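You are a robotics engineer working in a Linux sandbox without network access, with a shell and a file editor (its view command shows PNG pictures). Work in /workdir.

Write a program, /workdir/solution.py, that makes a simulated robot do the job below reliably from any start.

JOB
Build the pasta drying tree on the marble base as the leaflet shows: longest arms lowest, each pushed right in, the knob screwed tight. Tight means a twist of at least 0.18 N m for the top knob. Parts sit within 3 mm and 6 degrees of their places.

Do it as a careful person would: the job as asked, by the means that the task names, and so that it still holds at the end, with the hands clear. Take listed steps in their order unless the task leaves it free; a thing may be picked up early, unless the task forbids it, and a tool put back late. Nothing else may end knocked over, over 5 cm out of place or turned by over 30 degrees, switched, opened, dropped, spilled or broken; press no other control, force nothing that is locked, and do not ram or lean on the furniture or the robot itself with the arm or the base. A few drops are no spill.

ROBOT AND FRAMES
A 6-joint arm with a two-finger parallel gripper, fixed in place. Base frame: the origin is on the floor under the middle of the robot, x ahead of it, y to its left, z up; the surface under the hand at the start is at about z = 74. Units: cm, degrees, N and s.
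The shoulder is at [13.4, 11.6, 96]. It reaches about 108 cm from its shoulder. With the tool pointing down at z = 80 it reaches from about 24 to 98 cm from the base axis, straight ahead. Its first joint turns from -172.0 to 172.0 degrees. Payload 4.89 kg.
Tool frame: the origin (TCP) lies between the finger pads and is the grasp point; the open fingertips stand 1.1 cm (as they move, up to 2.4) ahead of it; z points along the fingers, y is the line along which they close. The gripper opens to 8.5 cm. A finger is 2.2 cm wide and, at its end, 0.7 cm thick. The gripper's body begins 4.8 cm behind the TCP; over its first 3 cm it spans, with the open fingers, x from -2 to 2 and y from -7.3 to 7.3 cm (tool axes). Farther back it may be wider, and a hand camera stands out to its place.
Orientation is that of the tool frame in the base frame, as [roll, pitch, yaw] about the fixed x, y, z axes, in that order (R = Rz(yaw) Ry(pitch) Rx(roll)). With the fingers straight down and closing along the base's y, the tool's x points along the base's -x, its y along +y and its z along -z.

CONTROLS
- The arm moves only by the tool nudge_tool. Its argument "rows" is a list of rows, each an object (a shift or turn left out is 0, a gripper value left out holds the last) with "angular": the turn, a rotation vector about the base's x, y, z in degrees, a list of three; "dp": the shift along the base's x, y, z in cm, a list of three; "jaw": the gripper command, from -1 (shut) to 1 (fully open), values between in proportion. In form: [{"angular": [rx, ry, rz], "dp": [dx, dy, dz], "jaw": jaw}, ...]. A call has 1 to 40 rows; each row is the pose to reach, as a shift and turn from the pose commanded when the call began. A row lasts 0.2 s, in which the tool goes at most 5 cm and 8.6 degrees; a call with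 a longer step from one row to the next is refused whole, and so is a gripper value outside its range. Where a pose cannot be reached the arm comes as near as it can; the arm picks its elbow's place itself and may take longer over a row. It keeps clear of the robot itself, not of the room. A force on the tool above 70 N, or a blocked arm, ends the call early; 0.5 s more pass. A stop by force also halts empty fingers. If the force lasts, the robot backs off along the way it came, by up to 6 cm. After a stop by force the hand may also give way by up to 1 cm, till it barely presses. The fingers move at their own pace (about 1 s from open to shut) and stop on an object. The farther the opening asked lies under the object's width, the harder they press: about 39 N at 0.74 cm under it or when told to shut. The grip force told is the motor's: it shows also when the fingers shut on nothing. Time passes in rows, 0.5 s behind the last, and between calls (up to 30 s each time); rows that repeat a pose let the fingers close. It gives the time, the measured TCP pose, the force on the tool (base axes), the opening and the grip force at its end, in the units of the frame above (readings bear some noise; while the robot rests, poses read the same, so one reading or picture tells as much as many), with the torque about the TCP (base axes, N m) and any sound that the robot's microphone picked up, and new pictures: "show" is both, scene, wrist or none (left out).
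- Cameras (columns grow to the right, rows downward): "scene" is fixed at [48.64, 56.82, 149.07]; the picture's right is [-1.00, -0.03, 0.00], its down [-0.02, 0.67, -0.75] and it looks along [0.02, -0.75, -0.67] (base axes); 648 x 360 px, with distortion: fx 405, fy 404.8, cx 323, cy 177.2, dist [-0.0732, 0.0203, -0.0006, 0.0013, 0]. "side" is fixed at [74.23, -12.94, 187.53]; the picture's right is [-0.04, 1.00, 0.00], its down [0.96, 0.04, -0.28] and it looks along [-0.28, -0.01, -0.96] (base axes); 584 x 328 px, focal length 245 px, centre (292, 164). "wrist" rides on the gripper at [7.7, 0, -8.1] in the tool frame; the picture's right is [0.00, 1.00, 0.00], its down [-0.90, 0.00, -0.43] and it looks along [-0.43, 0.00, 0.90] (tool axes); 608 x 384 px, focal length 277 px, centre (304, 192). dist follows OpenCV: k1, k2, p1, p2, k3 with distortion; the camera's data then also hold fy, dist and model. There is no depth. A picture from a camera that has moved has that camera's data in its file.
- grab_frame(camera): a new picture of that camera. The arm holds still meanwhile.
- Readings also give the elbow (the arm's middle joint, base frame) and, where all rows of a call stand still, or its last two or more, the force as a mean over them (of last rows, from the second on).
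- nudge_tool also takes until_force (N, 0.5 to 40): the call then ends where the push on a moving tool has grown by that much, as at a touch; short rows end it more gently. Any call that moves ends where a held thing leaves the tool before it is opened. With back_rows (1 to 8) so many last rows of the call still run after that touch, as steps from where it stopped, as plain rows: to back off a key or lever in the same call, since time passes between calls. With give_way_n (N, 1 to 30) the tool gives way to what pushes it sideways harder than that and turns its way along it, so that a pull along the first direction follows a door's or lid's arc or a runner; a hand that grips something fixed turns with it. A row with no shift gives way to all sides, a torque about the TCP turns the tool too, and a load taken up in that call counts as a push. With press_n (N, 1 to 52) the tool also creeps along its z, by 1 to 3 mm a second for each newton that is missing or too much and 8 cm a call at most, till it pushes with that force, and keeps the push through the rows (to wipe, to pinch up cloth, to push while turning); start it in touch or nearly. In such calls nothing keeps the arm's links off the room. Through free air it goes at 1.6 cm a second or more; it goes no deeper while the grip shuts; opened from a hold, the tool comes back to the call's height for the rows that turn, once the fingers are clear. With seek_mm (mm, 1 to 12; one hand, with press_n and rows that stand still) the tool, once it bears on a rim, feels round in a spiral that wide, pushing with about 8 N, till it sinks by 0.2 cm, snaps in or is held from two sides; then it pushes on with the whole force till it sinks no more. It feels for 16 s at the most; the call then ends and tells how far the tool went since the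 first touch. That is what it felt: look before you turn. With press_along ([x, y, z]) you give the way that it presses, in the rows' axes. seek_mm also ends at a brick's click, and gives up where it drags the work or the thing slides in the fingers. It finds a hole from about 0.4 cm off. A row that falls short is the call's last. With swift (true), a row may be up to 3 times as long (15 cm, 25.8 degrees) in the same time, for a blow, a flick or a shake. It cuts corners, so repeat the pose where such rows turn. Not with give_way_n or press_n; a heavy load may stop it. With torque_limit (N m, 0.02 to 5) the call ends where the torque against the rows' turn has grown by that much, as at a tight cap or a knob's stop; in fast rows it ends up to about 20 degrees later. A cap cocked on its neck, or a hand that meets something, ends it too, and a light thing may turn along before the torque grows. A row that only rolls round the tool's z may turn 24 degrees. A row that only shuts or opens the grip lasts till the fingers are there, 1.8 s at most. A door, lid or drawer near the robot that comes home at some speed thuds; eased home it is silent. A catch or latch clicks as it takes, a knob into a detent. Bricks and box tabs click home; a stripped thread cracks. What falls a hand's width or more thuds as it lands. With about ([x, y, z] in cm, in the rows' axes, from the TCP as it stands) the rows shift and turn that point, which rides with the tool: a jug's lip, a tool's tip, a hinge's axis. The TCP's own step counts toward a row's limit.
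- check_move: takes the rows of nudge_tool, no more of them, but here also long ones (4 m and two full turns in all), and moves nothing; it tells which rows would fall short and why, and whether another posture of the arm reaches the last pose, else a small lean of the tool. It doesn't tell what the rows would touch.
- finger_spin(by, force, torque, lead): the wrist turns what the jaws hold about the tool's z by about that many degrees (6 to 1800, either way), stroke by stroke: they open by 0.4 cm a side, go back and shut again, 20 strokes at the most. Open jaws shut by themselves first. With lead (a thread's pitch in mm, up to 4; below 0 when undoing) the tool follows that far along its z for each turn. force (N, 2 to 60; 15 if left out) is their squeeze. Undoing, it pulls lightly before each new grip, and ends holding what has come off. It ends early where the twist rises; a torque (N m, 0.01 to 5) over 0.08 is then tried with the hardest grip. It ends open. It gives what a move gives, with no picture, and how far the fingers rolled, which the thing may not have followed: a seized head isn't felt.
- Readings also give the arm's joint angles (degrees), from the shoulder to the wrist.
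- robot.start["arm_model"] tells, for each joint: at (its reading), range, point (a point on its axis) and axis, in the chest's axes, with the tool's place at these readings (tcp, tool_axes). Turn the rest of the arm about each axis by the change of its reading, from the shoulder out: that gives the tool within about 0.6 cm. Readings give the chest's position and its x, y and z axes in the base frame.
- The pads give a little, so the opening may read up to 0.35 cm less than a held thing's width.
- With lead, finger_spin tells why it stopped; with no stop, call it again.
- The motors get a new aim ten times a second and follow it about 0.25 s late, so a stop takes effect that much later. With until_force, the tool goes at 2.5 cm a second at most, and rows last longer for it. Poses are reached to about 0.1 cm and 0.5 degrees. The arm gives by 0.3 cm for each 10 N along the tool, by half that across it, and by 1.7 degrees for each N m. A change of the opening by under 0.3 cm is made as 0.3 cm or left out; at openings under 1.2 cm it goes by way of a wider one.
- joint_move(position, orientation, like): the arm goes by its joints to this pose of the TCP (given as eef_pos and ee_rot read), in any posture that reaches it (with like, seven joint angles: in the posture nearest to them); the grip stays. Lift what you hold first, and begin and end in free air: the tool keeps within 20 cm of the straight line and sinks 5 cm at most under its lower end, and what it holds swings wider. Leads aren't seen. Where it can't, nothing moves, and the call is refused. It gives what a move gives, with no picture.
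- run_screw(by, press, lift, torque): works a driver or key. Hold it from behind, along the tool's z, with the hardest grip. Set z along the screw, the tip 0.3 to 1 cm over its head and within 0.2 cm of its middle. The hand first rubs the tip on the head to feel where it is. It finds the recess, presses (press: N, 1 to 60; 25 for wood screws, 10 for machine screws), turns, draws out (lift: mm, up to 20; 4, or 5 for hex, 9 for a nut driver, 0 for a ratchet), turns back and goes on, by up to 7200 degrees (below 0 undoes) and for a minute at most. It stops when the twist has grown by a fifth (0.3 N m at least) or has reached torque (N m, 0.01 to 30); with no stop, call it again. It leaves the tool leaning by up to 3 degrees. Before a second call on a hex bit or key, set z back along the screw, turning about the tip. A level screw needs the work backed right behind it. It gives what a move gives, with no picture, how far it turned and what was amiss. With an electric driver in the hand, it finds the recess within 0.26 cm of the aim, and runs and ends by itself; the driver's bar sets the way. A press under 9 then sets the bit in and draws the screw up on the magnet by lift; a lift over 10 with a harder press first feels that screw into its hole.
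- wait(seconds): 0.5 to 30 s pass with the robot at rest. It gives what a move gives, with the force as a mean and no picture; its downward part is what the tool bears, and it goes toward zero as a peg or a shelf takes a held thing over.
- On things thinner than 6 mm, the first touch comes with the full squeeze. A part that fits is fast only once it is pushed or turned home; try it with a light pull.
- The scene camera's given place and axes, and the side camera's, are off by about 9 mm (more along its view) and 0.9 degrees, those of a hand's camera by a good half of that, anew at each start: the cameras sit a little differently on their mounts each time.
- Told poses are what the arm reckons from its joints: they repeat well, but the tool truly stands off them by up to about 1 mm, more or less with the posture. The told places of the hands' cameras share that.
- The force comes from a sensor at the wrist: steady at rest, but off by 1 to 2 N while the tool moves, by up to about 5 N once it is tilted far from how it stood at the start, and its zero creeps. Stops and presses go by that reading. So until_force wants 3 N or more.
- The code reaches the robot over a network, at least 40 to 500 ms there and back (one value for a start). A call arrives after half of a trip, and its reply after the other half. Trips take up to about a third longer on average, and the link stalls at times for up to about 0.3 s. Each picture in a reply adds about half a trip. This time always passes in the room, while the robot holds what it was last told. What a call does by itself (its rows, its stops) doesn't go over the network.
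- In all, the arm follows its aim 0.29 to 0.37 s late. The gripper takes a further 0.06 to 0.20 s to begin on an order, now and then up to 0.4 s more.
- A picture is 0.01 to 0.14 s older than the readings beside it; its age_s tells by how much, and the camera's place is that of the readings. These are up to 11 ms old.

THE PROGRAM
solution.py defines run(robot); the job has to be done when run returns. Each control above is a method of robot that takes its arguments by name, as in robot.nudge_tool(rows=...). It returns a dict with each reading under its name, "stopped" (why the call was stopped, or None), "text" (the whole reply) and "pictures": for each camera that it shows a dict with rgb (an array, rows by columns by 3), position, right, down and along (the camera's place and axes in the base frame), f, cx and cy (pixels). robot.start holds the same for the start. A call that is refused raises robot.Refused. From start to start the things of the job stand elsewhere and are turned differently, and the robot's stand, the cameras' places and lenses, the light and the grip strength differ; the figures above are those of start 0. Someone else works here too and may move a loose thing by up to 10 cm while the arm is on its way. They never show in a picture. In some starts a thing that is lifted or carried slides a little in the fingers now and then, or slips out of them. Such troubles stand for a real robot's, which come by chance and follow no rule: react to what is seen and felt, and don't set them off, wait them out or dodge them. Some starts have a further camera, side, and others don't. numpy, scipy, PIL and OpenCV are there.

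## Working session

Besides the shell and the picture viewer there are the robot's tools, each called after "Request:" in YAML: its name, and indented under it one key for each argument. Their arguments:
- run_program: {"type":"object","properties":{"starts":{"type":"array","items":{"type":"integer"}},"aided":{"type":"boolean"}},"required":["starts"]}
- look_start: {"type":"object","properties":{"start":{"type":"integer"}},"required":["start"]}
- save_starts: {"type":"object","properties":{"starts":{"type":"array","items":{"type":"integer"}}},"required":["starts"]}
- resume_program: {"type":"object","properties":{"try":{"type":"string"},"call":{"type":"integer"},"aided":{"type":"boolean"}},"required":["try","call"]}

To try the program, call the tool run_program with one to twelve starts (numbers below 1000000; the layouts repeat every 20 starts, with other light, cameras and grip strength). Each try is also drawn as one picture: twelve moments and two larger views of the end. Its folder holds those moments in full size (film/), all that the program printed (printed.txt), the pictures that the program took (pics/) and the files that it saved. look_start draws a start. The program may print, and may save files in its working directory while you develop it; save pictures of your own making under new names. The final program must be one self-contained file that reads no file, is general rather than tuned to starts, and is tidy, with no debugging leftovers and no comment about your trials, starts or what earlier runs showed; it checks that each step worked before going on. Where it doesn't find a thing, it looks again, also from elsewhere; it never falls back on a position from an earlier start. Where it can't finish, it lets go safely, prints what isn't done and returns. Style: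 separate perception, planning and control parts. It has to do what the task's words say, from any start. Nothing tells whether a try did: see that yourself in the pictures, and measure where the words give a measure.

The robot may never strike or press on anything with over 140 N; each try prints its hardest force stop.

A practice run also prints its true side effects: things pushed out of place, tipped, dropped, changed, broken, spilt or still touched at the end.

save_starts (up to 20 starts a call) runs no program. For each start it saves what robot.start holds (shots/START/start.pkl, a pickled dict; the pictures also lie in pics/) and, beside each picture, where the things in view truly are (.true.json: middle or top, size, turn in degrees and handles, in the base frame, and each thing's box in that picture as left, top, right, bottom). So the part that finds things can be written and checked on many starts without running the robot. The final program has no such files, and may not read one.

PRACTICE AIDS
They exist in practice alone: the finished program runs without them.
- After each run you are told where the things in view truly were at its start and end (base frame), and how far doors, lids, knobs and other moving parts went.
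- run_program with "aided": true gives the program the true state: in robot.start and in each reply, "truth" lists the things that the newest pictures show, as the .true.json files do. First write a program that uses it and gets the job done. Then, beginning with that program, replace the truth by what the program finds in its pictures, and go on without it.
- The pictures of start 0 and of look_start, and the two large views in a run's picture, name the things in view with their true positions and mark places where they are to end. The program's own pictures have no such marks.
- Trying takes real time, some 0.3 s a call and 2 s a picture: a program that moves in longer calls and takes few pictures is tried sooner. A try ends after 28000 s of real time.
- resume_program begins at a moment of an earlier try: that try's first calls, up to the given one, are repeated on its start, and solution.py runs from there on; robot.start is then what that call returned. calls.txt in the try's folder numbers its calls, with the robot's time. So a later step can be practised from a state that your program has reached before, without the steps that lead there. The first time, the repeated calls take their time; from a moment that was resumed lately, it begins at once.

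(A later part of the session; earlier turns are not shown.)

```bash
cd /workdir; cat src/a2c_find.py src/a3_plan.py
```

```text
# ---- Finding things in a survey ----

CELL = 0.25
Layer = namedtuple("Layer", "wood bright warm red grey")


class TopView:
    """Several pictures laid over one another on level planes, cell by cell."""

    def __init__(self, views, frame, half_sizes, screens=()):
        self.views, self.frame, self.screens = views, frame, screens
        self.x, self.y = np.meshgrid(*[np.arange(-half, half, CELL) for half in half_sizes])
        self.maps, self.layers = [], {}
        for view in views:
            hand, cast = view.hand_mask(12), view.hand_camera.cast
            warm, bright = warmth(view.smooth) - cast, brightness(view.smooth)
            grey = (warm > -0.1) & (warm < 0.3) & ~hand
            grey[:, :120] = grey[:, -120:] = False
            bright -= np.percentile(bright[grey], 30) if grey.any() else 0
            red = np.log((view.smooth[..., 0] + 8) / (view.smooth[..., 1] + 8)) - cast / 2
            ground = cv2.morphologyEx(np.where(hand, 0, bright), cv2.MORPH_OPEN, np.ones((45, 45)))
            gleam = np.maximum(ramp(warm, 0.0, 0.12), ramp(view.smooth[..., 0], 215, 240))
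            wood = np.maximum(ramp(warm, 0.18, 0.32), ramp(bright - ground, 0.15, 0.4) * gleam)
            maps = np.float32(np.dstack([wood, bright, warm, red]))
            maps[hand] = np.nan
            self.maps.append(maps)

    def cells(self, height):
        return place(self.frame, np.dstack([self.x, self.y, np.full_like(self.x, height)]))

    def layer(self, height):
        """How the cells look at this height above the table, to the pictures that show them."""
        if height not in self.layers:
            cells, total, count, least = self.cells(height), 0, 0, np.nan
            for view, maps in zip(self.views, self.maps):
                seen = cv2.remap(maps, np.float32(view.project(cells)), None, cv2.INTER_LINEAR,
                                 borderValue=(np.nan,) * 4)
                shown = np.isfinite(seen[..., 0])
                for screen in self.screens:
                    shown[shown] = ~screen.hides(cells[shown], view.camera[:3, 3])
                grey = (np.abs(seen[..., 1] + 0.07) < 0.53) & (np.abs(seen[..., 2] - 0.1) < 0.2)
                total = total + np.where(shown[..., None], np.dstack([seen, 2 * np.float32(grey) - 1]), 0)
                count, least = count + shown, np.fmin(least, np.where(shown, seen[..., 0], np.nan))
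            wood, *others = np.float32(np.moveaxis(total, -1, 0) / np.maximum(count, 1))
            self.layers[height] = Layer(np.float32(np.nan_to_num(least) + wood ** 2) / 2, *others)
        return self.layers[height]

    def point(self, index, height):
        return place(self.frame, [self.x.flat[index], self.y.flat[index], height])

    def pick(self, image, local):
        """The image's values at points in this view's own frame."""
        column, row = (np.clip(np.rint((local[..., i] - axis.flat[0]) / CELL).astype(int), 0, image.shape[1 - i] - 1)
                       for i, axis in enumerate((self.x, self.y)))
        return image[row, column]

    def within(self, solid, margin):
        """The cells that lie within the margin of a solid, at the height of its middle."""
        return solid.distance(self.cells(solid.frame[2, 3] - self.frame[2, 3])) < margin


def ring_mean(image, inner, outer):
    reach = np.arange(-int(outer / CELL), int(outer / CELL) + 1) * CELL
    radius = np.hypot(reach, reach[:, None])
    kernel = np.float32((radius >= inner) & (radius <= outer))
    return cv2.filter2D(np.float32(image), -1, kernel / kernel.sum())


def find_marble(top):
    """The pose of the white disc that is brighter than the table all round."""
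    layer = top.layer(MARBLE.length)
    white = cv2.GaussianBlur(np.minimum(layer.bright, 0.7), (0, 0), 1.5)
    steps = [np.minimum(np.roll(white, inner, (0, 1)) - np.roll(white, outer, (0, 1)), 0.3)
             for out in heading(np.arange(0, 360, 15))[:, :2] / CELL
             for inner, outer in [np.rint([out * (MARBLE.radius - 0.8), out * (MARBLE.radius + 1.5)]).astype(int)]]
    score = np.mean(steps, 0) - ring_mean(np.abs(layer.warm), 0, MARBLE.radius - 1)
    return upright(top.point(score.argmax(), MARBLE.length / 2)) if score.max() > 0.1 else None


def find_leaflet(top):
    """The leaflet's frame, from the bright edges of its sheet; the top view's x points away from the robot."""
    heights = (0.0, 4.0, 9.0, 14.0)
    layers = [cv2.GaussianBlur(top.layer(height).bright, (0, 0), 1.0) for height in heights]
    half = LEAFLET_WIDTH / 2
    edge = [(0, (0, y), (1, 0)) for y in np.linspace(2 - half, half - 2, 12)]
    edge += [(level, (height * LEAFLET_DEPTH / LEAFLET_HEIGHT, side * half), (0, -side))
             for level, height in enumerate(heights) for side in (1, -1) if level]

    def score(places, reach):
        ahead, left = heading(places[:, 2])[:, :2], heading(places[:, 2] + 90)[:, :2]
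        total = 0
        for level, (x, y), (dx, dy) in edge:
            inside, outside = (top.pick(layers[level], places[:, :2] + (x + d * dx) * ahead + (y + d * dy) * left)
                               for d in (reach, -reach))
            total += np.clip(inside - outside, -0.3, 0.3)
        return total / len(edge)

    places = box_corners(top.x[0, ::5], top.y[::5, 0], np.arange(-60, 61, 3))
    best = places[score(places, 1.3).argmax()]
    places = best + box_corners(*[np.arange(-2, 2.1, 0.25)] * 2, np.arange(-4, 4.1, 0.5))
    scores = score(places, 0.5)
    x, y, yaw = places[scores.argmax()]
    return top.frame @ upright((x, y, 0), yaw) if scores.max() > 0.12 else None


def find_table(top):
    """The table as a slab with its x pointing away from the robot, from the rectangle that holds the most grey."""
    votes = np.pad(top.layer(0.0).grey[1:-1, 1:-1], 1, constant_values=-1)
    reach = np.arange(-90, 90, 0.5)

    def best_run(values):
        sums = np.r_[0, np.cumsum(values)]
        end = np.argmax(sums - np.minimum.accumulate(sums))
        return slice(np.argmin(sums[:end + 1]), end)

    found = []
    for yaw in np.arange(-45.0, 45.0):
        turned = top.pick(votes, reach[:, None, None] * heading(yaw) + reach[:, None] * heading(yaw + 90))
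        deep = slice(140, 220)
        for _ in range(3):
            wide = best_run(turned[deep].sum(0))
            deep = best_run(turned[:, wide].sum(1))
        found.append((turned[deep, wide].sum(), yaw, reach[deep], reach[wide]))
    _, yaw, x, y = max(found, key=lambda each: each[0])
    frame = top.frame @ upright((0, 0, 0), yaw) @ pose((x[0] + TABLE_DEPTH / 2, y.mean(), -2))
    return Solid(frame, (TABLE_DEPTH / 2, np.ptp(y) / 2, 2.0))


def peaks(score, least, count):
    """The flat indices of the highest local maxima."""
    found = np.flatnonzero((score > least) & (score == cv2.dilate(score, np.ones((9, 9)))))
    return found[np.argsort(-score.flat[found])][:count]


def standing_candidates(top, kind, allowed):
    """Places where an upright sleeve, hub or knob may be, as (score, part)."""
    height = 2.6 if kind is KNOB else kind.length
    wood, red, foot = top.layer(height).wood, top.layer(height).red, top.layer(1.0).wood
    score = np.minimum(ring_mean(wood, 0.8, kind.radius - 0.25), ring_mean(foot, 0, kind.radius - 0.3) + 0.2)
    score -= ring_mean(wood, kind.radius + 0.3, kind.radius + 1.0)
    score -= ramp(ring_mean(red, 0.8, kind.radius - 0.4), *((0.24, 0.14) if kind.dark else (0.22, 0.32)))
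    return [(score.flat[index], Part(kind, upright(top.point(index, kind.length / 2))))
            for index in peaks(np.float32(score * allowed), 0.25, 6)]


def lying_candidates(top, kind, height, allowed):
    """Places where a level arm, sleeve or knob may have its axis at this height, as (score, part)."""
    layer = top.layer(height)
    body, ground = (layer.wood * ramp(layer.warm, 0.8, 0.65), layer.bright) if kind in ARMS else (layer.wood,) * 2
    rows, columns = np.indices(body.shape, np.float32)
    steps = np.arange(-kind.length / 2 - 1.4, kind.length / 2 + 1.5, 0.1)
    best, yaws = np.zeros((2, *body.shape), np.float32)
    for yaw in np.arange(0, 180, 2.0 if kind in ARMS else 10.0):
        along, across = heading(yaw)[:2] / CELL, heading(yaw + 90)[:2] * (kind.radius + 0.4) / CELL
        flanks = [cv2.remap(ground, np.float32(columns + side * across[0]), np.float32(rows + side * across[1]),
                            cv2.INTER_LINEAR) for side in (-1, 1)]
        ridge = np.float32(body * ramp(ground - np.maximum(*flanks), 0.0, 0.25) - 0.45)
        kernel, cells = np.zeros((81, 81), np.float32), np.rint(40 + steps[:, None] * along).astype(int)
        np.add.at(kernel, (cells[:, 1], cells[:, 0]), np.where(np.abs(steps) < kind.length / 2, 0.1, -0.1))
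        score = cv2.filter2D(ridge, -1, kernel) / (0.55 * kind.length + 1.26)
        yaws[score > best] = yaw + azimuth(top.frame[:3, 0])
        best = np.maximum(best, score)
    return [(best.flat[index], Part(kind, lying(top.point(index, height), yaws.flat[index] + end)))
            for index in peaks(best * allowed, 0.3, 20) for end in ((0, 180) if kind is KNOB else [0])]


def find_racks(top, parts, allowed):
    """Low boxes over the wide patches of wood that are no parts."""
    wood = (top.layer(0.5).wood > 0.5) & allowed
    for part in parts:
        if part.kind.family != "arm":
            wood &= ~top.within(part.solid(), 0.7)
    wood = cv2.morphologyEx(np.uint8(wood), cv2.MORPH_CLOSE, np.ones((3, 3)))
    wood = cv2.morphologyEx(wood, cv2.MORPH_OPEN, cv2.getStructuringElement(cv2.MORPH_ELLIPSE, (17, 17)))
    racks = []
    for outline in cv2.findContours(wood, cv2.RETR_EXTERNAL, cv2.CHAIN_APPROX_NONE)[0]:
        (x, y), (length, width), yaw = cv2.minAreaRect(outline)
        frame = top.frame @ upright((top.x.flat[0] + x * CELL, top.y.flat[0] + y * CELL, 0), yaw)
        racks.append(Solid(frame, (length * CELL / 2 + 0.3, width * CELL / 2 + 0.3, RACK_HEIGHT)))
    return racks


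def overlap(one, other):
    line = place(one.pose, np.linspace(-0.5, 0.5, 20)[:, None] * one.kind.length * UP)
    return np.mean(other.solid().distance(line) < 0.3) > 0.2


def confirmed(top, candidates, kinds, known, askew):
    """The known parts and the best candidates that the pictures bear out, as many of each kind as are listed."""
    ranked, parts = [], list(known)
    for score, part in candidates:
        if not any(overlap(part, other) for other in known):
            found = fit_resting(part, top.views, top.screens, (6, 4, 3, 2) if askew else (4, 3, 2), askew)
            if found.outer > 0.5 and found.outer + score / 2 > (0.85 if askew else 1.0):
                ranked.append((found.outer + score / 2, Part(part.kind, found.pose)))
    for _, part in sorted(ranked, key=lambda each: -each[0]):
        if (part.kind in missing(kinds, parts)
                and not any(overlap(part, other) or overlap(other, part) for other in parts)):
            parts.append(part)
    return parts


def missing(kinds, parts):
    """The kinds of which there are fewer parts than are listed."""
    return [kind for kind in dict.fromkeys(kinds) if sum(part.kind is kind for part in parts) < kinds.count(kind)]


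def find_parts(top, kinds, allowed):
    """The loose parts of these kinds: first those that stand or lie in a rack, then those that have fallen."""
    candidates = []
    for kind in missing(kinds, []):
        candidates += (lying_candidates(top, kind, RACK_HEIGHT, allowed) if kind in ARMS
                       else standing_candidates(top, kind, allowed))
    parts, candidates = confirmed(top, candidates, kinds, [], False), []
    for kind in missing(kinds, parts):
        heights = (0.5, 1.3, RACK_HEIGHT, 2.9) if kind in ARMS else [kind.radius] * (kind.family != "hub")
        candidates += [each for height in heights for each in lying_candidates(top, kind, height, allowed)]
    return confirmed(top, candidates, kinds, parts, True)

# ======================================================================================
# Planning: kinematics, clearances, routes and grasps.
# ======================================================================================

SHOULDER = np.array([6.0, 0.0, 96.0])
UPPER_ARM, FOREARM, SIDE_STEP, WRIST_STEP, HAND_LENGTH = 42.5, 39.2, 13.4, 10.0, 24.21
# Narrower than the joints' own ranges where the arm would stretch out, or meet itself or the robot's mast.
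JOINT_LOW = np.array([-104.5, -20.0, 6.0, -62.0, 18.0, -173.0])
JOINT_HIGH = np.array([35.0, 108.0, 152.0, 265.0, 142.0, 173.0])


def forward(joints):
    """For rows of six joint angles: the tool poses, and the corners of the arm from shoulder to wrist."""
    _, lift, bend, pitch, swing, roll = np.radians(joints).T[..., None]
    out = heading(joints[:, 0])
    side = np.cross(UP, out)
    elbow = SHOULDER + UPPER_ARM * (np.sin(lift) * out + np.cos(lift) * UP)
    forearm_end = elbow + FOREARM * (np.sin(lift + bend) * out + np.cos(lift + bend) * UP)
    slope = lift + bend - pitch
    ahead = np.cos(slope) * out - np.sin(slope) * UP
    wrist = forearm_end + SIDE_STEP * side + WRIST_STEP * ahead
    z = np.cross(side, ahead) * np.sin(swing) + side * np.cos(swing)
    x = -ahead * np.cos(roll) - np.cross(z, ahead) * np.sin(roll)
    poses = np.tile(np.eye(4), (len(joints), 1, 1))
    poses[:, :3] = np.stack([x, np.cross(z, x), z, wrist + HAND_LENGTH * z], -1)
    corners = [SHOULDER + SIDE_STEP * side, elbow + SIDE_STEP * side, elbow, forearm_end,
               forearm_end + SIDE_STEP * side, wrist]
    return poses, np.stack(corners, 1)


def joints_for(poses):
    """Joint angles, elbow up, for each tool pose; NaN where it is too far or too near."""
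    poses = np.asarray(poses)
    x, z = poses[:, :3, 0], poses[:, :3, 2]
    wrist = poses[:, :3, 3] - HAND_LENGTH * z - SHOULDER
    with np.errstate(invalid="ignore"):
        base = np.arctan2(wrist[:, 1], wrist[:, 0]) - np.arcsin(SIDE_STEP / np.hypot(*wrist[:, :2].T))
        out = heading(np.degrees(base))
        swing = np.arccos(dot(z, np.cross(UP, out)))
        slope = np.arctan2(-dot(z, out), -z[:, 2])
        ahead = np.cos(slope)[:, None] * out - np.sin(slope)[:, None] * UP
        end = wrist - WRIST_STEP * ahead
        reach, height = dot(end, out), end[:, 2]
        bend = np.arccos((reach ** 2 + height ** 2 - UPPER_ARM ** 2 - FOREARM ** 2) / (2 * UPPER_ARM * FOREARM))
    lift = np.arctan2(reach, height) - np.arctan2(FOREARM * np.sin(bend), UPPER_ARM + FOREARM * np.cos(bend))
    roll = np.arctan2(-dot(x, np.cross(z, ahead)), -dot(x, ahead))
    return np.degrees(np.stack([base, lift, bend, lift + bend - slope, swing, roll], -1))


def joint_room(joints):
    """Degrees to the nearest joint limit; below 0 outside of them or out of reach."""
    return np.nan_to_num(np.minimum(joints - JOINT_LOW, JOINT_HIGH - joints).min(-1), nan=-99.0)


FREE = 3.0  # a gap that is as good as any wider one
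STAND = Solid(upright(SHOULDER - 30 * UP), (21.0, 24.0))
# The arm as balls: (link, share of the way along it, radius).
ARM_BALLS = np.array([(0, s, 6.0) for s in (0.4, 0.55, 0.7, 0.85)] + [(1, s, 7.0) for s in (-0.1, 0.4, 0.9)]
                     + [(2, s, 5.6 - 1.2 * s) for s in np.linspace(0.15, 0.9, 10)]
                     + [(3, s, 4.7) for s in (-0.18, 0.1, 0.4, 0.7, 1)] + [(4, s, 4.7) for s in (-0.25, 0.35, 0.7, 1)])


def hand_balls(opening):
    """The gripper and its camera as balls (x, y, z, radius) in the tool frame."""
    gap, tip = opening / 2, fingertip(opening)
    pad = [(0, 0), (0.75, 0), (1.25, 0.7), (1.25, 1.7), (1.25, 2.7), (1.25, 3.7), (0, 1.5)]
    knuckle = 4.4 + opening / 8
    finger = [(x, gap + y, tip - back, 0.05) for x in (-1.1, -0.37, 0.37, 1.1) for y, back in pad]
    finger += [(0, gap + 0.9, tip - 4.4, 1.6), (0, (gap + 0.9 + knuckle) / 2, (tip - 10.9) / 2, 2.1),
               (0, knuckle, -6.5, 2.3), (0, 2.2, -7.0, 2.7)]
    body = [(0, 0, -6.8, 2.5), (0, 0, -10, 4.3), (8.2, 0, -9.2, 2.0), (5.5, 0, -10, 1.8), (-4, 0, -9.7, 2.8)]
    body += [(0, 0, z, 4.6) for z in (-13.5, -17, -20.5, -26.6)]
    return np.vstack([finger, np.array(finger) * (1, -1, 1, 1), body])


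def segment_distance(points, start, end):
    along = (end - start)[:, None]
    share = np.clip(dot(points - start[:, None], along) / dot(along, along), 0, 1)
    return np.linalg.norm(points - start[:, None] - share[..., None] * along, axis=-1)


def gaps(joints, balls, solids):
    """The gaps that the arm, with these balls on its tool, leaves to each solid and to itself, for each posture."""
    poses, corners = forward(joints)
    hand = balls[:, :3] @ poses[:, :3, :3].transpose(0, 2, 1) + poses[:, None, :3, 3]
    link, share = ARM_BALLS[:, 0].astype(int), ARM_BALLS[:, 1:2]
    points = np.concatenate([corners[:, link] * (1 - share) + corners[:, link + 1] * share, hand], 1)
    radii = np.r_[ARM_BALLS[:, 2], balls[:, 3]]
    middles = points.mean(0)
    reach = np.linalg.norm(points - middles, axis=-1).max(0) + radii + FREE
    found = [(solid.distance(points[:, near]) - radii[near]).min(1, initial=FREE)
             for solid in solids for near in [solid.distance(middles) < reach]]
    found.append((STAND.distance(points[:, 17:]) - radii[17:]).min(1))
    for link, radius in ((0, 7.0), (2, 5.0)):
        found.append((segment_distance(hand, corners[:, link], corners[:, link + 1]) - radius - balls[:, 3]).min(1))
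    return np.array(found)


def clearance(joints, balls, solids):
    return gaps(joints, balls, solids).min(0)


def sweep(start, end, step):
    """Postures from one to another, about step degrees apart."""
    return np.linspace(start, end, int(np.abs(end - start).max() / step) + 2)


def effort(start, end):
    return np.abs((end - start) * (2.0, 2.0, 1.5, 1.0, 1.0, 1.0)).max(-1)


def exits(start, balls, solids, sidestep=True):
    """Clear ways from a posture into the free air above it, each as the postures at its corners."""
    tool = forward(start[None])[0][0]
    least = min(clearance(start[None], balls, solids)[0] - 0.15, 1.0)

    def clear(via):
        room = clearance(sweep(start, via, 1.5), balls, solids) if joint_room(via) > -1.5 else [-1]
        return min(room) > least and room[-1] > 1.5

    inward = unit((SHOULDER - tool[:3, 3]) * (1, 1, 0))
    moves = [rise * UP + pull * inward - back * tool[:3, 2] for rise, (pull, back)
             in product((0, 5, 11, 18, 27, 38), ((0, 0), (0, 6), (8, 0), (18, 0), (30, 0), (-8, 0)))]
    found = [[start, via] for via in joints_for([shifted(tool, move) for move in moves]) if clear(via)]
    if sidestep and not any(forward(way[-1][None])[0][0, 2, 3] > TABLE + 34 for way in found):
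        steps = np.random.default_rng(0).normal(size=(150, 6)) * (4, 6, 8, 10, 10, 10)
        for via in islice(filter(clear, start + steps), 5):
            found += [[start] + way for way in exits(via, balls, solids, False)]
    return found


def route(start, goal, balls, solids):
    """The quickest clear way between two tool poses, as the postures at its corners."""
    first, last = joints_for([start, goal])
    if joint_room(last) < -1.5:
        raise Trouble("the pose is out of reach")
    direct = clearance(sweep(first, last, 1.5), balls, solids)
    if direct.min() > min(direct[0] - 0.15, direct[-1] - 0.15, 2.0) and effort(first, last) < 25 or direct.min() > 2:
        return [first, last]
    ways = [(out + back[::-1], len(out)) for out, back in product(exits(first, balls, solids), exits(last, balls, solids))]
    for way, i in sorted(ways, key=lambda each: effort(np.array(each[0][1:]), each[0][:-1]).sum()):
        if all(clearance(sweep(way[i - 1], way[i], step), balls, solids).min() > 1.5 for step in (15.0, 1.5)):
            return way
    raise Trouble("no clear way was found")


def viewpoints(target, distance, yaws, tilts, row=150):
    """Tool poses whose camera sees the target at this distance, in this row of its middle column."""
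    sight = place(CAMERA_MOUNT, distance * unit([0, (row - 192) / 277, 1]))
    axes = [leaning(yaw, tilt) for yaw, tilt in product(yaws, tilts)]
    return np.array([pose(target - each @ sight, each) for each in axes])


def cheapest(poses, costs, balls, solids, gap=2.0):
    """The pose of least cost among those that are in reach and clear, or None."""
    joints = joints_for(poses)
    able = np.flatnonzero(joint_room(joints) > 3)
    able = able[clearance(joints[able], balls, solids) > gap] if len(able) else able
    return poses[able[np.argmin(np.asarray(costs)[able])]] if len(able) else None
```

```bash
cd /workdir; cat src/a3b_grasp.py src/a4_control.py
```

```text
# ---- Where things are, and where they belong ----

class Site:
    """The table and what is on it. Parts that are built in keep their poses in the rod's frame."""

    def __init__(self, table, leaflet, rod):
        self.table, self.leaflet, self.rod = table, leaflet, rod
        self.loose, self.racks, self.built = [], [], []

    @property
    def marble(self):
        return Part(MARBLE, self.rod @ pose(-ROD_SHOULDER * UP))

    def in_room(self, part):
        return Part(part.kind, self.rod @ part.pose)

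    def tree(self, without=None):
        """The marble, the rod and the built parts, but for one, as solids."""
        top = STUD.length
        rod = Solid(self.rod @ pose((top - ROD_SHOULDER) / 2 * UP), (0.71 * ROD_WIDTH, (top + ROD_SHOULDER) / 2))
        return [self.marble.solid(), rod] + [self.in_room(part).solid() for part in self.built if part is not without]

    def solids(self, without=None):
        """All that the arm has to keep clear of, but for one loose part and the rack that it lies in."""
        deep, wide, _ = self.table.half
        top = self.table.frame @ pose(self.table.half[2] * UP)
        room = [Solid(top @ pose(-10 * UP), (300, 300, 10)), Solid(top @ pose((deep + 104, 0, 0)), (100, 300, 28))]
        room += [Solid(top @ pose((0, side * (wide + 106), 0)), (300, 100, 16)) for side in (1, -1)]
        racks = [rack for rack in self.racks if not without or rack.distance(without.centre) > 0.5]
        loose = [part.solid() for part in self.loose if part is not without]
        return room + leaflet_solids(self.leaflet, 0.7) + racks + loose + self.tree()

    def screens(self):
        """What may hide a loose part."""
        return leaflet_solids(self.leaflet, 0.3) + [Solid(each.frame, np.add(each.half, 0.3)) for each in self.tree()]

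    def to_do(self):
        """The kinds of the parts that are not built in yet, in the leaflet's order."""
        kinds = list(LEAFLET_STEPS)
        for part in self.built:
            kinds.remove(part.kind)
        return kinds

    def hub_for(self, kind):
        """The hub that takes the arms of this kind."""
        return [part for part in self.built if part.kind.family == "hub"][ARMS.index(kind)]

    def seats(self, kind):
        """The poses in the rod's frame at which the next part of this kind may go."""
        if kind.family != "arm":
            stacked = sum(part.kind.length for part in self.built if part.kind.family != "arm")
            return [pose((MARBLE.length / 2 + stacked + kind.length / 2 - ROD_SHOULDER) * UP)]
        hub = self.hub_for(kind)
        reach = hub.kind.radius - SOCKET_DEPTH + kind.length / 2
        seats = [hub.pose @ lying(reach * heading(yaw), yaw + 180) for yaw in hub.kind.sockets]
        return [seat for seat in seats if all(np.linalg.norm(part.centre - seat[:3, 3]) > 2 for part in self.built)]


# ---- Grasps ----

HOVER, LIFT, STAND_OFF = 7.0, 6.0, 1.5


def jaw_gap(kind):
    """The opening with which the fingers pass a part."""
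    return 2.3 if kind.family == "arm" else 2 * kind.radius + 2.0


def grip_at(kind, tilt, on_table):
    """The tool's pose in the frame of a part that it holds with the fingers tilted this far from straight down."""
    tip, (cos, sin, _) = fingertip(2 * kind.radius), heading(tilt)
    lowest = {LONG_SLEEVE: -1.0, KNOB: -0.8 - 0.6 * abs(sin)}.get(kind, 0.35 - kind.length / 2)
    if kind.family == "arm":
        lowest = -0.33 if on_table else -0.65 - 0.4 * abs(sin)
    tool = pose(((1 - tip) * sin, 0, lowest + tip * cos + 1.1 * abs(sin)), leaning(0, tilt))
    return inverse(lying(0, 0)) @ tool if kind.family == "arm" else tool


def tilts(kind, staging):
    """The tilts with which a part may be held, with their costs."""
    if staging:
        return {tilt: abs(tilt - 30) / 30 for tilt in range(-44, 61, 4)}
    if kind.family == "arm":
        return {45: 0.0, 33: 0.4, 55: 0.8, 22: 1.2, 11: 2.4, 0: 3.6}
    return {0: 0.0} if kind is KNOB else {60: 0.0, 53: 0.4, 45: 1.2, 30: 2.4, 15: 3.0, 0: 3.0}


def spins(step):
    return [upright(0, yaw) for yaw in range(0, 360, step)]


def carrying(held):
    """The hand and the part in it as balls in the tool frame."""
    kind = held.kind
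    levels = np.linspace(-0.5, 0.5, int(kind.length / kind.radius) + 1) * max(kind.length - kind.radius, 0)
    centres = place(held.pose, levels[:, None] * UP)
    return np.r_[hand_balls(2 * kind.radius), np.c_[centres, np.full(len(centres), 1.1 * kind.radius)]]


def pick_path(tool):
    """The tool's poses from where it looks at a part to where it has lifted it."""
    return [backed(tool, HOVER), backed(tool, HOVER / 2), backed(tool, 1.5), tool, shifted(tool, 2 * UP),
            shifted(tool, LIFT * UP)]


def rod_lookouts(rod, tool):
    """Two poses beside the rod from which the camera sees its top past the part; tool is the pose at the seat."""
    yaw = azimuth(tool[:3, 0] + tool[:3, 2])
    rise = max(rod[2, 3] - 1.0 - tool[2, 3], 1.5)
    return [shifted(tool, rise * UP - 6.0 * heading(yaw) + side * heading(yaw + 90)) for side in (4.0, -4.0)]


def entry(kind, rod, seat, gap):
    """The part's pose when it lacks this gap to the mouth of its socket, or to the top of the stud."""
    if kind.family == "arm":
        return backed(seat, SOCKET_DEPTH + gap)
    return shifted(seat, (rod[2, 3] + STUD.length + gap + kind.length / 2 - seat[2, 3]) * UP)


def tip_lookout(site, seat, held):
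    """A tool pose near the socket from which the held arm's tip shows against something other than wood."""
    aside = np.cross(UP, seat[:3, 2])
    moves = box_corners((1.5, 3, 5, 7, 9), (0, 2.5, -2.5, 4, -4, 6, -6), (0, 2))
    frames = np.array([shifted(backed(seat, SOCKET_DEPTH + gap), side * aside + rise * UP) for gap, side, rise in moves])
    tools = frames @ inverse(held.pose)
    tips, eyes = frames[:, :3] @ (0, 0, held.kind.length / 2, 1), tools[:, :3] @ CAMERA_MOUNT[:, 3]
    sight = tips + np.linspace(0, 45, 90)[:, None, None] * unit(tips - eyes)
    wood = site.tree()[1:] + site.racks + [part.solid() for part in site.loose] + leaflet_solids(site.leaflet, 0)
    room = np.min([solid.distance(sight).min(0) for solid in wood], 0)
    off_table = site.table.distance(sight).min(0) > 0
    costs = 30 * ramp(room, 1.6, 0.3) + 15 * off_table + np.linalg.norm(moves, axis=1)
    best = cheapest(tools, costs, carrying(held), site.solids(), 1.0)
    return tools[0] if best is None else best


def put_path(kind, rod, seat, grip):
    """The tool's poses from where it measures to where it has left the part."""
    first, last = entry(kind, rod, seat, STAND_OFF) @ grip, seat @ grip
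    lookouts = [first] * 2 if kind.family == "arm" else rod_lookouts(rod, last)
    return lookouts + [first, shifted(last, (first - last)[:3, 3] / 2), last, backed(last, 3), backed(last, HOVER)]


def path_costs(paths, balls, solids):
    """What speaks against each path of tool poses, infinite where it can't be taken; and its first posture."""
    paths = np.array(paths)
    joints = joints_for(paths.reshape(-1, 4, 4)).reshape(*paths.shape[:2], 6)
    room = joint_room(joints).min(1)
    able = (room > 0) & (np.abs(np.diff(joints, axis=1)).max((1, 2)) < 60) & (paths[:, 0, 2, 2] < -0.3)
    costs = np.full(len(paths), np.inf)
    if able.any():
        least = gaps(joints[able].reshape(-1, 6), balls, solids).reshape(-1, able.sum(), paths.shape[1]).min(2)
        cramped = 3 * (ramp(least, 2.0, 0.0) ** 2).sum(0) + 3 * ramp(room[able], 14, 0) ** 2
        costs[able] = np.where(least.min(0) > 0.1, cramped, np.inf)
    return costs, joints[:, 0]


@dataclass
class Plan:
    part: Part
    pick: np.ndarray  # the one of the part's like poses that the grip refers to
    grip: np.ndarray
    put: np.ndarray
    cost: float


def ways_in(site, kind, grip):
    """The poses at which a part that is held this way may be built in, with their costs and first postures."""
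    rolls = np.arange(-60, 61, 15)
    turns = [upright(0, roll) for roll in rolls] if kind.family == "arm" else spins(90 if kind.sockets else 10)
    seats = [site.rod @ seat @ each for seat in site.seats(kind) for each in turns]
    paths = [put_path(kind, site.rod, seat, grip) for seat in seats]
    costs, joints = path_costs(paths, hand_balls(jaw_gap(kind)), site.solids())
    if kind.family == "arm":
        costs += np.resize(np.abs(rolls) / 25, len(seats))
    return seats, costs, joints


def ways_to(site, part, frames, grip):
    """Those frames in which a resting part can be taken or left with this grip, with costs and first postures."""
    frames = [frame for frame in frames if abs((frame @ grip)[2, 1]) < 0.1 and (frame @ grip)[2, 2] < -0.3]
    paths = np.reshape([pick_path(frame @ grip) for frame in frames], (-1, 6, 4, 4))
    return frames, *path_costs(paths, hand_balls(jaw_gap(part.kind)), site.solids(part))


def plan_part(site, parts, tool, spot=None):
    """The best way to bring one of these like parts to its seat, or to this spot on the table; None if there's none."""
    kind, staging, now, best = parts[0].kind, spot is not None, joints_for([tool])[0], None
    step = 3 if staging else 90 if kind.sockets else 10
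    likes = spins(step) + [pose(0, turn(180, 0, 0)) @ each for each in spins(step) if kind is not KNOB]
    for (tilt, cost), yaw in product(tilts(kind, staging).items(), range(0, 90, 10) if step == 90 else [0]):
        known = {}
        for part in parts:
            on_table = staging or part.centre[2] < TABLE + 1.0
            grip = upright(0, yaw) @ grip_at(kind, tilt, on_table)
            picks, costs, joints = ways_to(site, part, [part.pose @ like for like in likes], grip)
            if not np.isfinite(costs).any():
                continue
            if on_table not in known:
                known[on_table] = (ways_to(site, part, [spot @ each for each in likes], grip) if staging
                                   else ways_in(site, kind, grip))
            puts, put_costs, put_joints = known[on_table]
            total = ((cost + costs + effort(now, joints) / 250)[:, None] + put_costs
                     + effort(joints[:, None], put_joints) / 250)
            total -= 2 * (len(parts) > 1) * ramp(np.hypot(*(part.centre - site.rod[:3, 3])[:2]), 32, 18)
            if np.isfinite(total).any() and np.nanmin(total) < (best.cost if best else np.inf):
                pick, put = np.unravel_index(np.nanargmin(total), total.shape)
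                best = Plan(part, picks[pick], grip, puts[put], total[pick, put])
    return best


AWKWARD = 10.0  # the cost from which a part is better put down somewhere else first


def next_choice(site, kind):
    """The loose parts of a kind to choose from: any arm, else the farthest, as the growing tree gets in the way."""
    parts = sorted((part for part in site.loose if part.kind is kind), key=lambda part: -np.linalg.norm(part.centre - SHOULDER))
    return parts if kind.family == "arm" else parts[:1]


def rehearse(site, tool):
    """Goes through the steps that are left. Yields each part that is hard to reach, and the site as it is by then."""
    later = Site(site.table, site.leaflet, site.rod)
    later.loose, later.racks, later.built = list(site.loose), site.racks, list(site.built)
    for kind in site.to_do():
        parts = next_choice(later, kind)
        plan = parts and plan_part(later, parts, tool)
        if parts and (not plan or plan.cost > AWKWARD):
            yield plan.part if plan else parts[0], later
        if parts:
            later.loose.remove(plan.part if plan else parts[0])
        later.built.append(Part(kind, inverse(later.rod) @ plan.put if plan else later.seats(kind)[0]))


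def plan_staging(site, part, later, tool):
    """A way to put a part on a free spot of the table where it is easy to reach later; None if there's none."""
    kind, (deep, wide, half) = part.kind, site.table.half
    spots = box_corners(np.arange(6 - deep, deep - 6, 3), np.arange(6 - wide, wide - 6, 3), [half])
    spots = place(site.table.frame, spots)
    room = np.min([solid.distance(spots + UP) for solid in site.solids(part)[1:]], 0)
    room -= kind.length / 2 if kind.family == "arm" else kind.radius
    costs = (np.abs(np.hypot(*(spots - SHOULDER)[:, :2].T) - 62) / 10 + np.linalg.norm(spots - part.centre, axis=1) / 60
             + 4 * ramp(room, 9, 3) + 99 * (room < 3) + 4 * ramp(np.hypot(*(spots - site.rod[:3, 3])[:, :2].T), 30, 15))
    for _ in range(6):
        spot = spots[costs.argmin()]
        costs[np.linalg.norm(spots - spot, axis=1) < 7] = np.inf
        spot = (lying(spot + kind.radius * UP, azimuth(spot - SHOULDER) + 40) if kind.family == "arm"
                else upright(spot + kind.length / 2 * UP))
        onward = plan_part(later, [Part(kind, spot)], tool)
        plan = onward and onward.cost < AWKWARD and plan_part(site, [part], tool, spot)
        if plan:
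            return plan
    return None


# ======================================================================================
# Control: moves, the gripper and pictures.
# ======================================================================================

class Arm:
    """Drives the robot, and keeps track of where its tool is and what it holds."""

    def __init__(self, robot):
        self.robot = robot
        self.reply = robot.start
        self.pose, self.looks = self.measured(), 0  # as commanded, and the pictures since it was last in doubt
        self.jaw = WIDEST
        self.held = None  # the part in the hand, with its pose in the tool frame
        self.hand_camera = HandCamera()

    def measured(self):
        return pose(self.reply["eef_pos"], Rotation.from_euler("xyz", self.reply["ee_rot"], degrees=True).as_matrix())

    @property
    def opening(self):
        return self.reply["grip_width"]

    @property
    def load(self):
        """The pose of the held part."""
        return self.pose @ self.held.pose

    def tool_for(self, frame):
        """The tool's pose that brings the held part to this pose."""
        return frame @ inverse(self.held.pose)

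    def balls(self):
        return carrying(self.held) if self.held else np.r_[hand_balls(self.opening), hand_balls(self.jaw)]

    def call(self, control, **arguments):
        try:
            self.reply = control(**arguments)
        except self.robot.Refused as refusal:
            raise Trouble(f"the robot refused a call: {refusal}") from refusal

    def resume(self):
        """Takes the pose over from the readings, after a call that chose its own end."""
        self.pose, self.looks = self.measured(), 0

    def send(self, poses, **options):
        """Runs one row for each pose. Returns whether a touch ended the move."""
        while poses:
            rows = []
            for each in poses[:40]:
                swing = turn_vector(each[:3, :3] @ self.pose[:3, :3].T)
                if np.linalg.norm(swing) > 165:
                    break
                rows.append({"dp": (each - self.pose)[:3, 3].tolist(), "angular": swing.tolist(),
                             "jaw": float(np.clip(2 * self.jaw / WIDEST - 1, -1, 1))})
            self.call(self.robot.nudge_tool, rows=rows, **options)
            self.pose, poses = poses[len(rows) - 1], poses[len(rows):]
            miss, stopped = offset(self.pose, self.measured()), self.reply["stopped"]
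            if stopped or np.linalg.norm(miss[:3]) > 1.0 or np.linalg.norm(miss[3:]) > 3.0:
                self.resume()
                self.check_grip()
                if not options:
                    raise Trouble(stopped or "the arm fell short of its aim")
                return True
        return False

    def move(self, *goals, step=3.0, **options):
        """Goes straight from goal to goal, by at most step for each row."""
        poses, last = [], self.pose
        for goal in goals:
            change = offset(last, goal)
            count = int(max(np.linalg.norm(change[:3]) / step, np.linalg.norm(change[3:]) / 6.0)) + 1
            poses += [nudged(last, change * (i + 1) / count) for i in range(count)]
            last = goal
        return self.send(poses, **options)

    def go(self, goal, solids):
        """Takes the tool to a pose by a way that is clear of the solids, with a short halt at each corner."""
        corners, poses = route(self.pose, goal, self.balls(), solids), [self.pose]
        for start, end in zip(corners, corners[1:]):
            if np.abs(end - start).max() < 0.01:
                continue
            way = forward(sweep(start, end, 0.4))[0]
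            for here, onward in zip(way, way[1:]):
                change = offset(poses[-1], onward)
                if np.linalg.norm(change[:3]) > 4.8 or np.linalg.norm(change[3:]) > 8.3:
                    poses.append(here)
            poses += [way[-1]] * 2
        self.send(poses[1:])

    def seek(self, force):
        """Feels round for a hole straight below, and pushes what is held into it."""
        self.send([self.pose] * 2, press_n=force, press_along=[0, 0, -1], seek_mm=2)
        self.resume()

    def spin(self, degrees, torque):
        """Screws what lies between the fingers further down, and lets go of it. Returns the robot's account."""
        self.call(self.robot.finger_spin, by=degrees, force=20, torque=torque, lead=THREAD_PITCH)
        self.jaw, self.held = self.opening, None
        self.resume()
        return self.reply["text"]

    def grip(self, part):
        """Shuts the fingers on a part, whose pose is given in the room."""
        self.jaw = 0.0
        self.send([self.pose])
        self.held = Part(part.kind, inverse(self.pose) @ part.pose)
        self.check_grip()

    def check_grip(self):
        kind, told = self.held and self.held.kind, "left the tool" in (self.reply["stopped"] or "")
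        if kind and (told or not 1.3 * kind.radius < self.opening < 2 * kind.radius + 0.3):
            self.held = None
            raise Slipped(f"the {kind.name} is not in the hand")

    def release(self, kind):
        """Opens the fingers and draws them back from a part of this kind."""
        self.jaw, self.held = jaw_gap(kind), None
        self.send([self.pose])
        self.move(backed(self.pose, 2), backed(self.pose, HOVER), step=1.5)

    def look(self):
        """A picture from the hand camera, once the arm has settled."""
        self.call(self.robot.nudge_tool, rows=[{}], show="wrist")
        view = View(self.reply["pictures"]["wrist"], self.hand_camera, self.opening)
        self.looks += 1
        self.pose = nudged(self.pose, offset(self.pose, view.tool) / min(self.looks, 5))
        self.check_grip()
        return view
```

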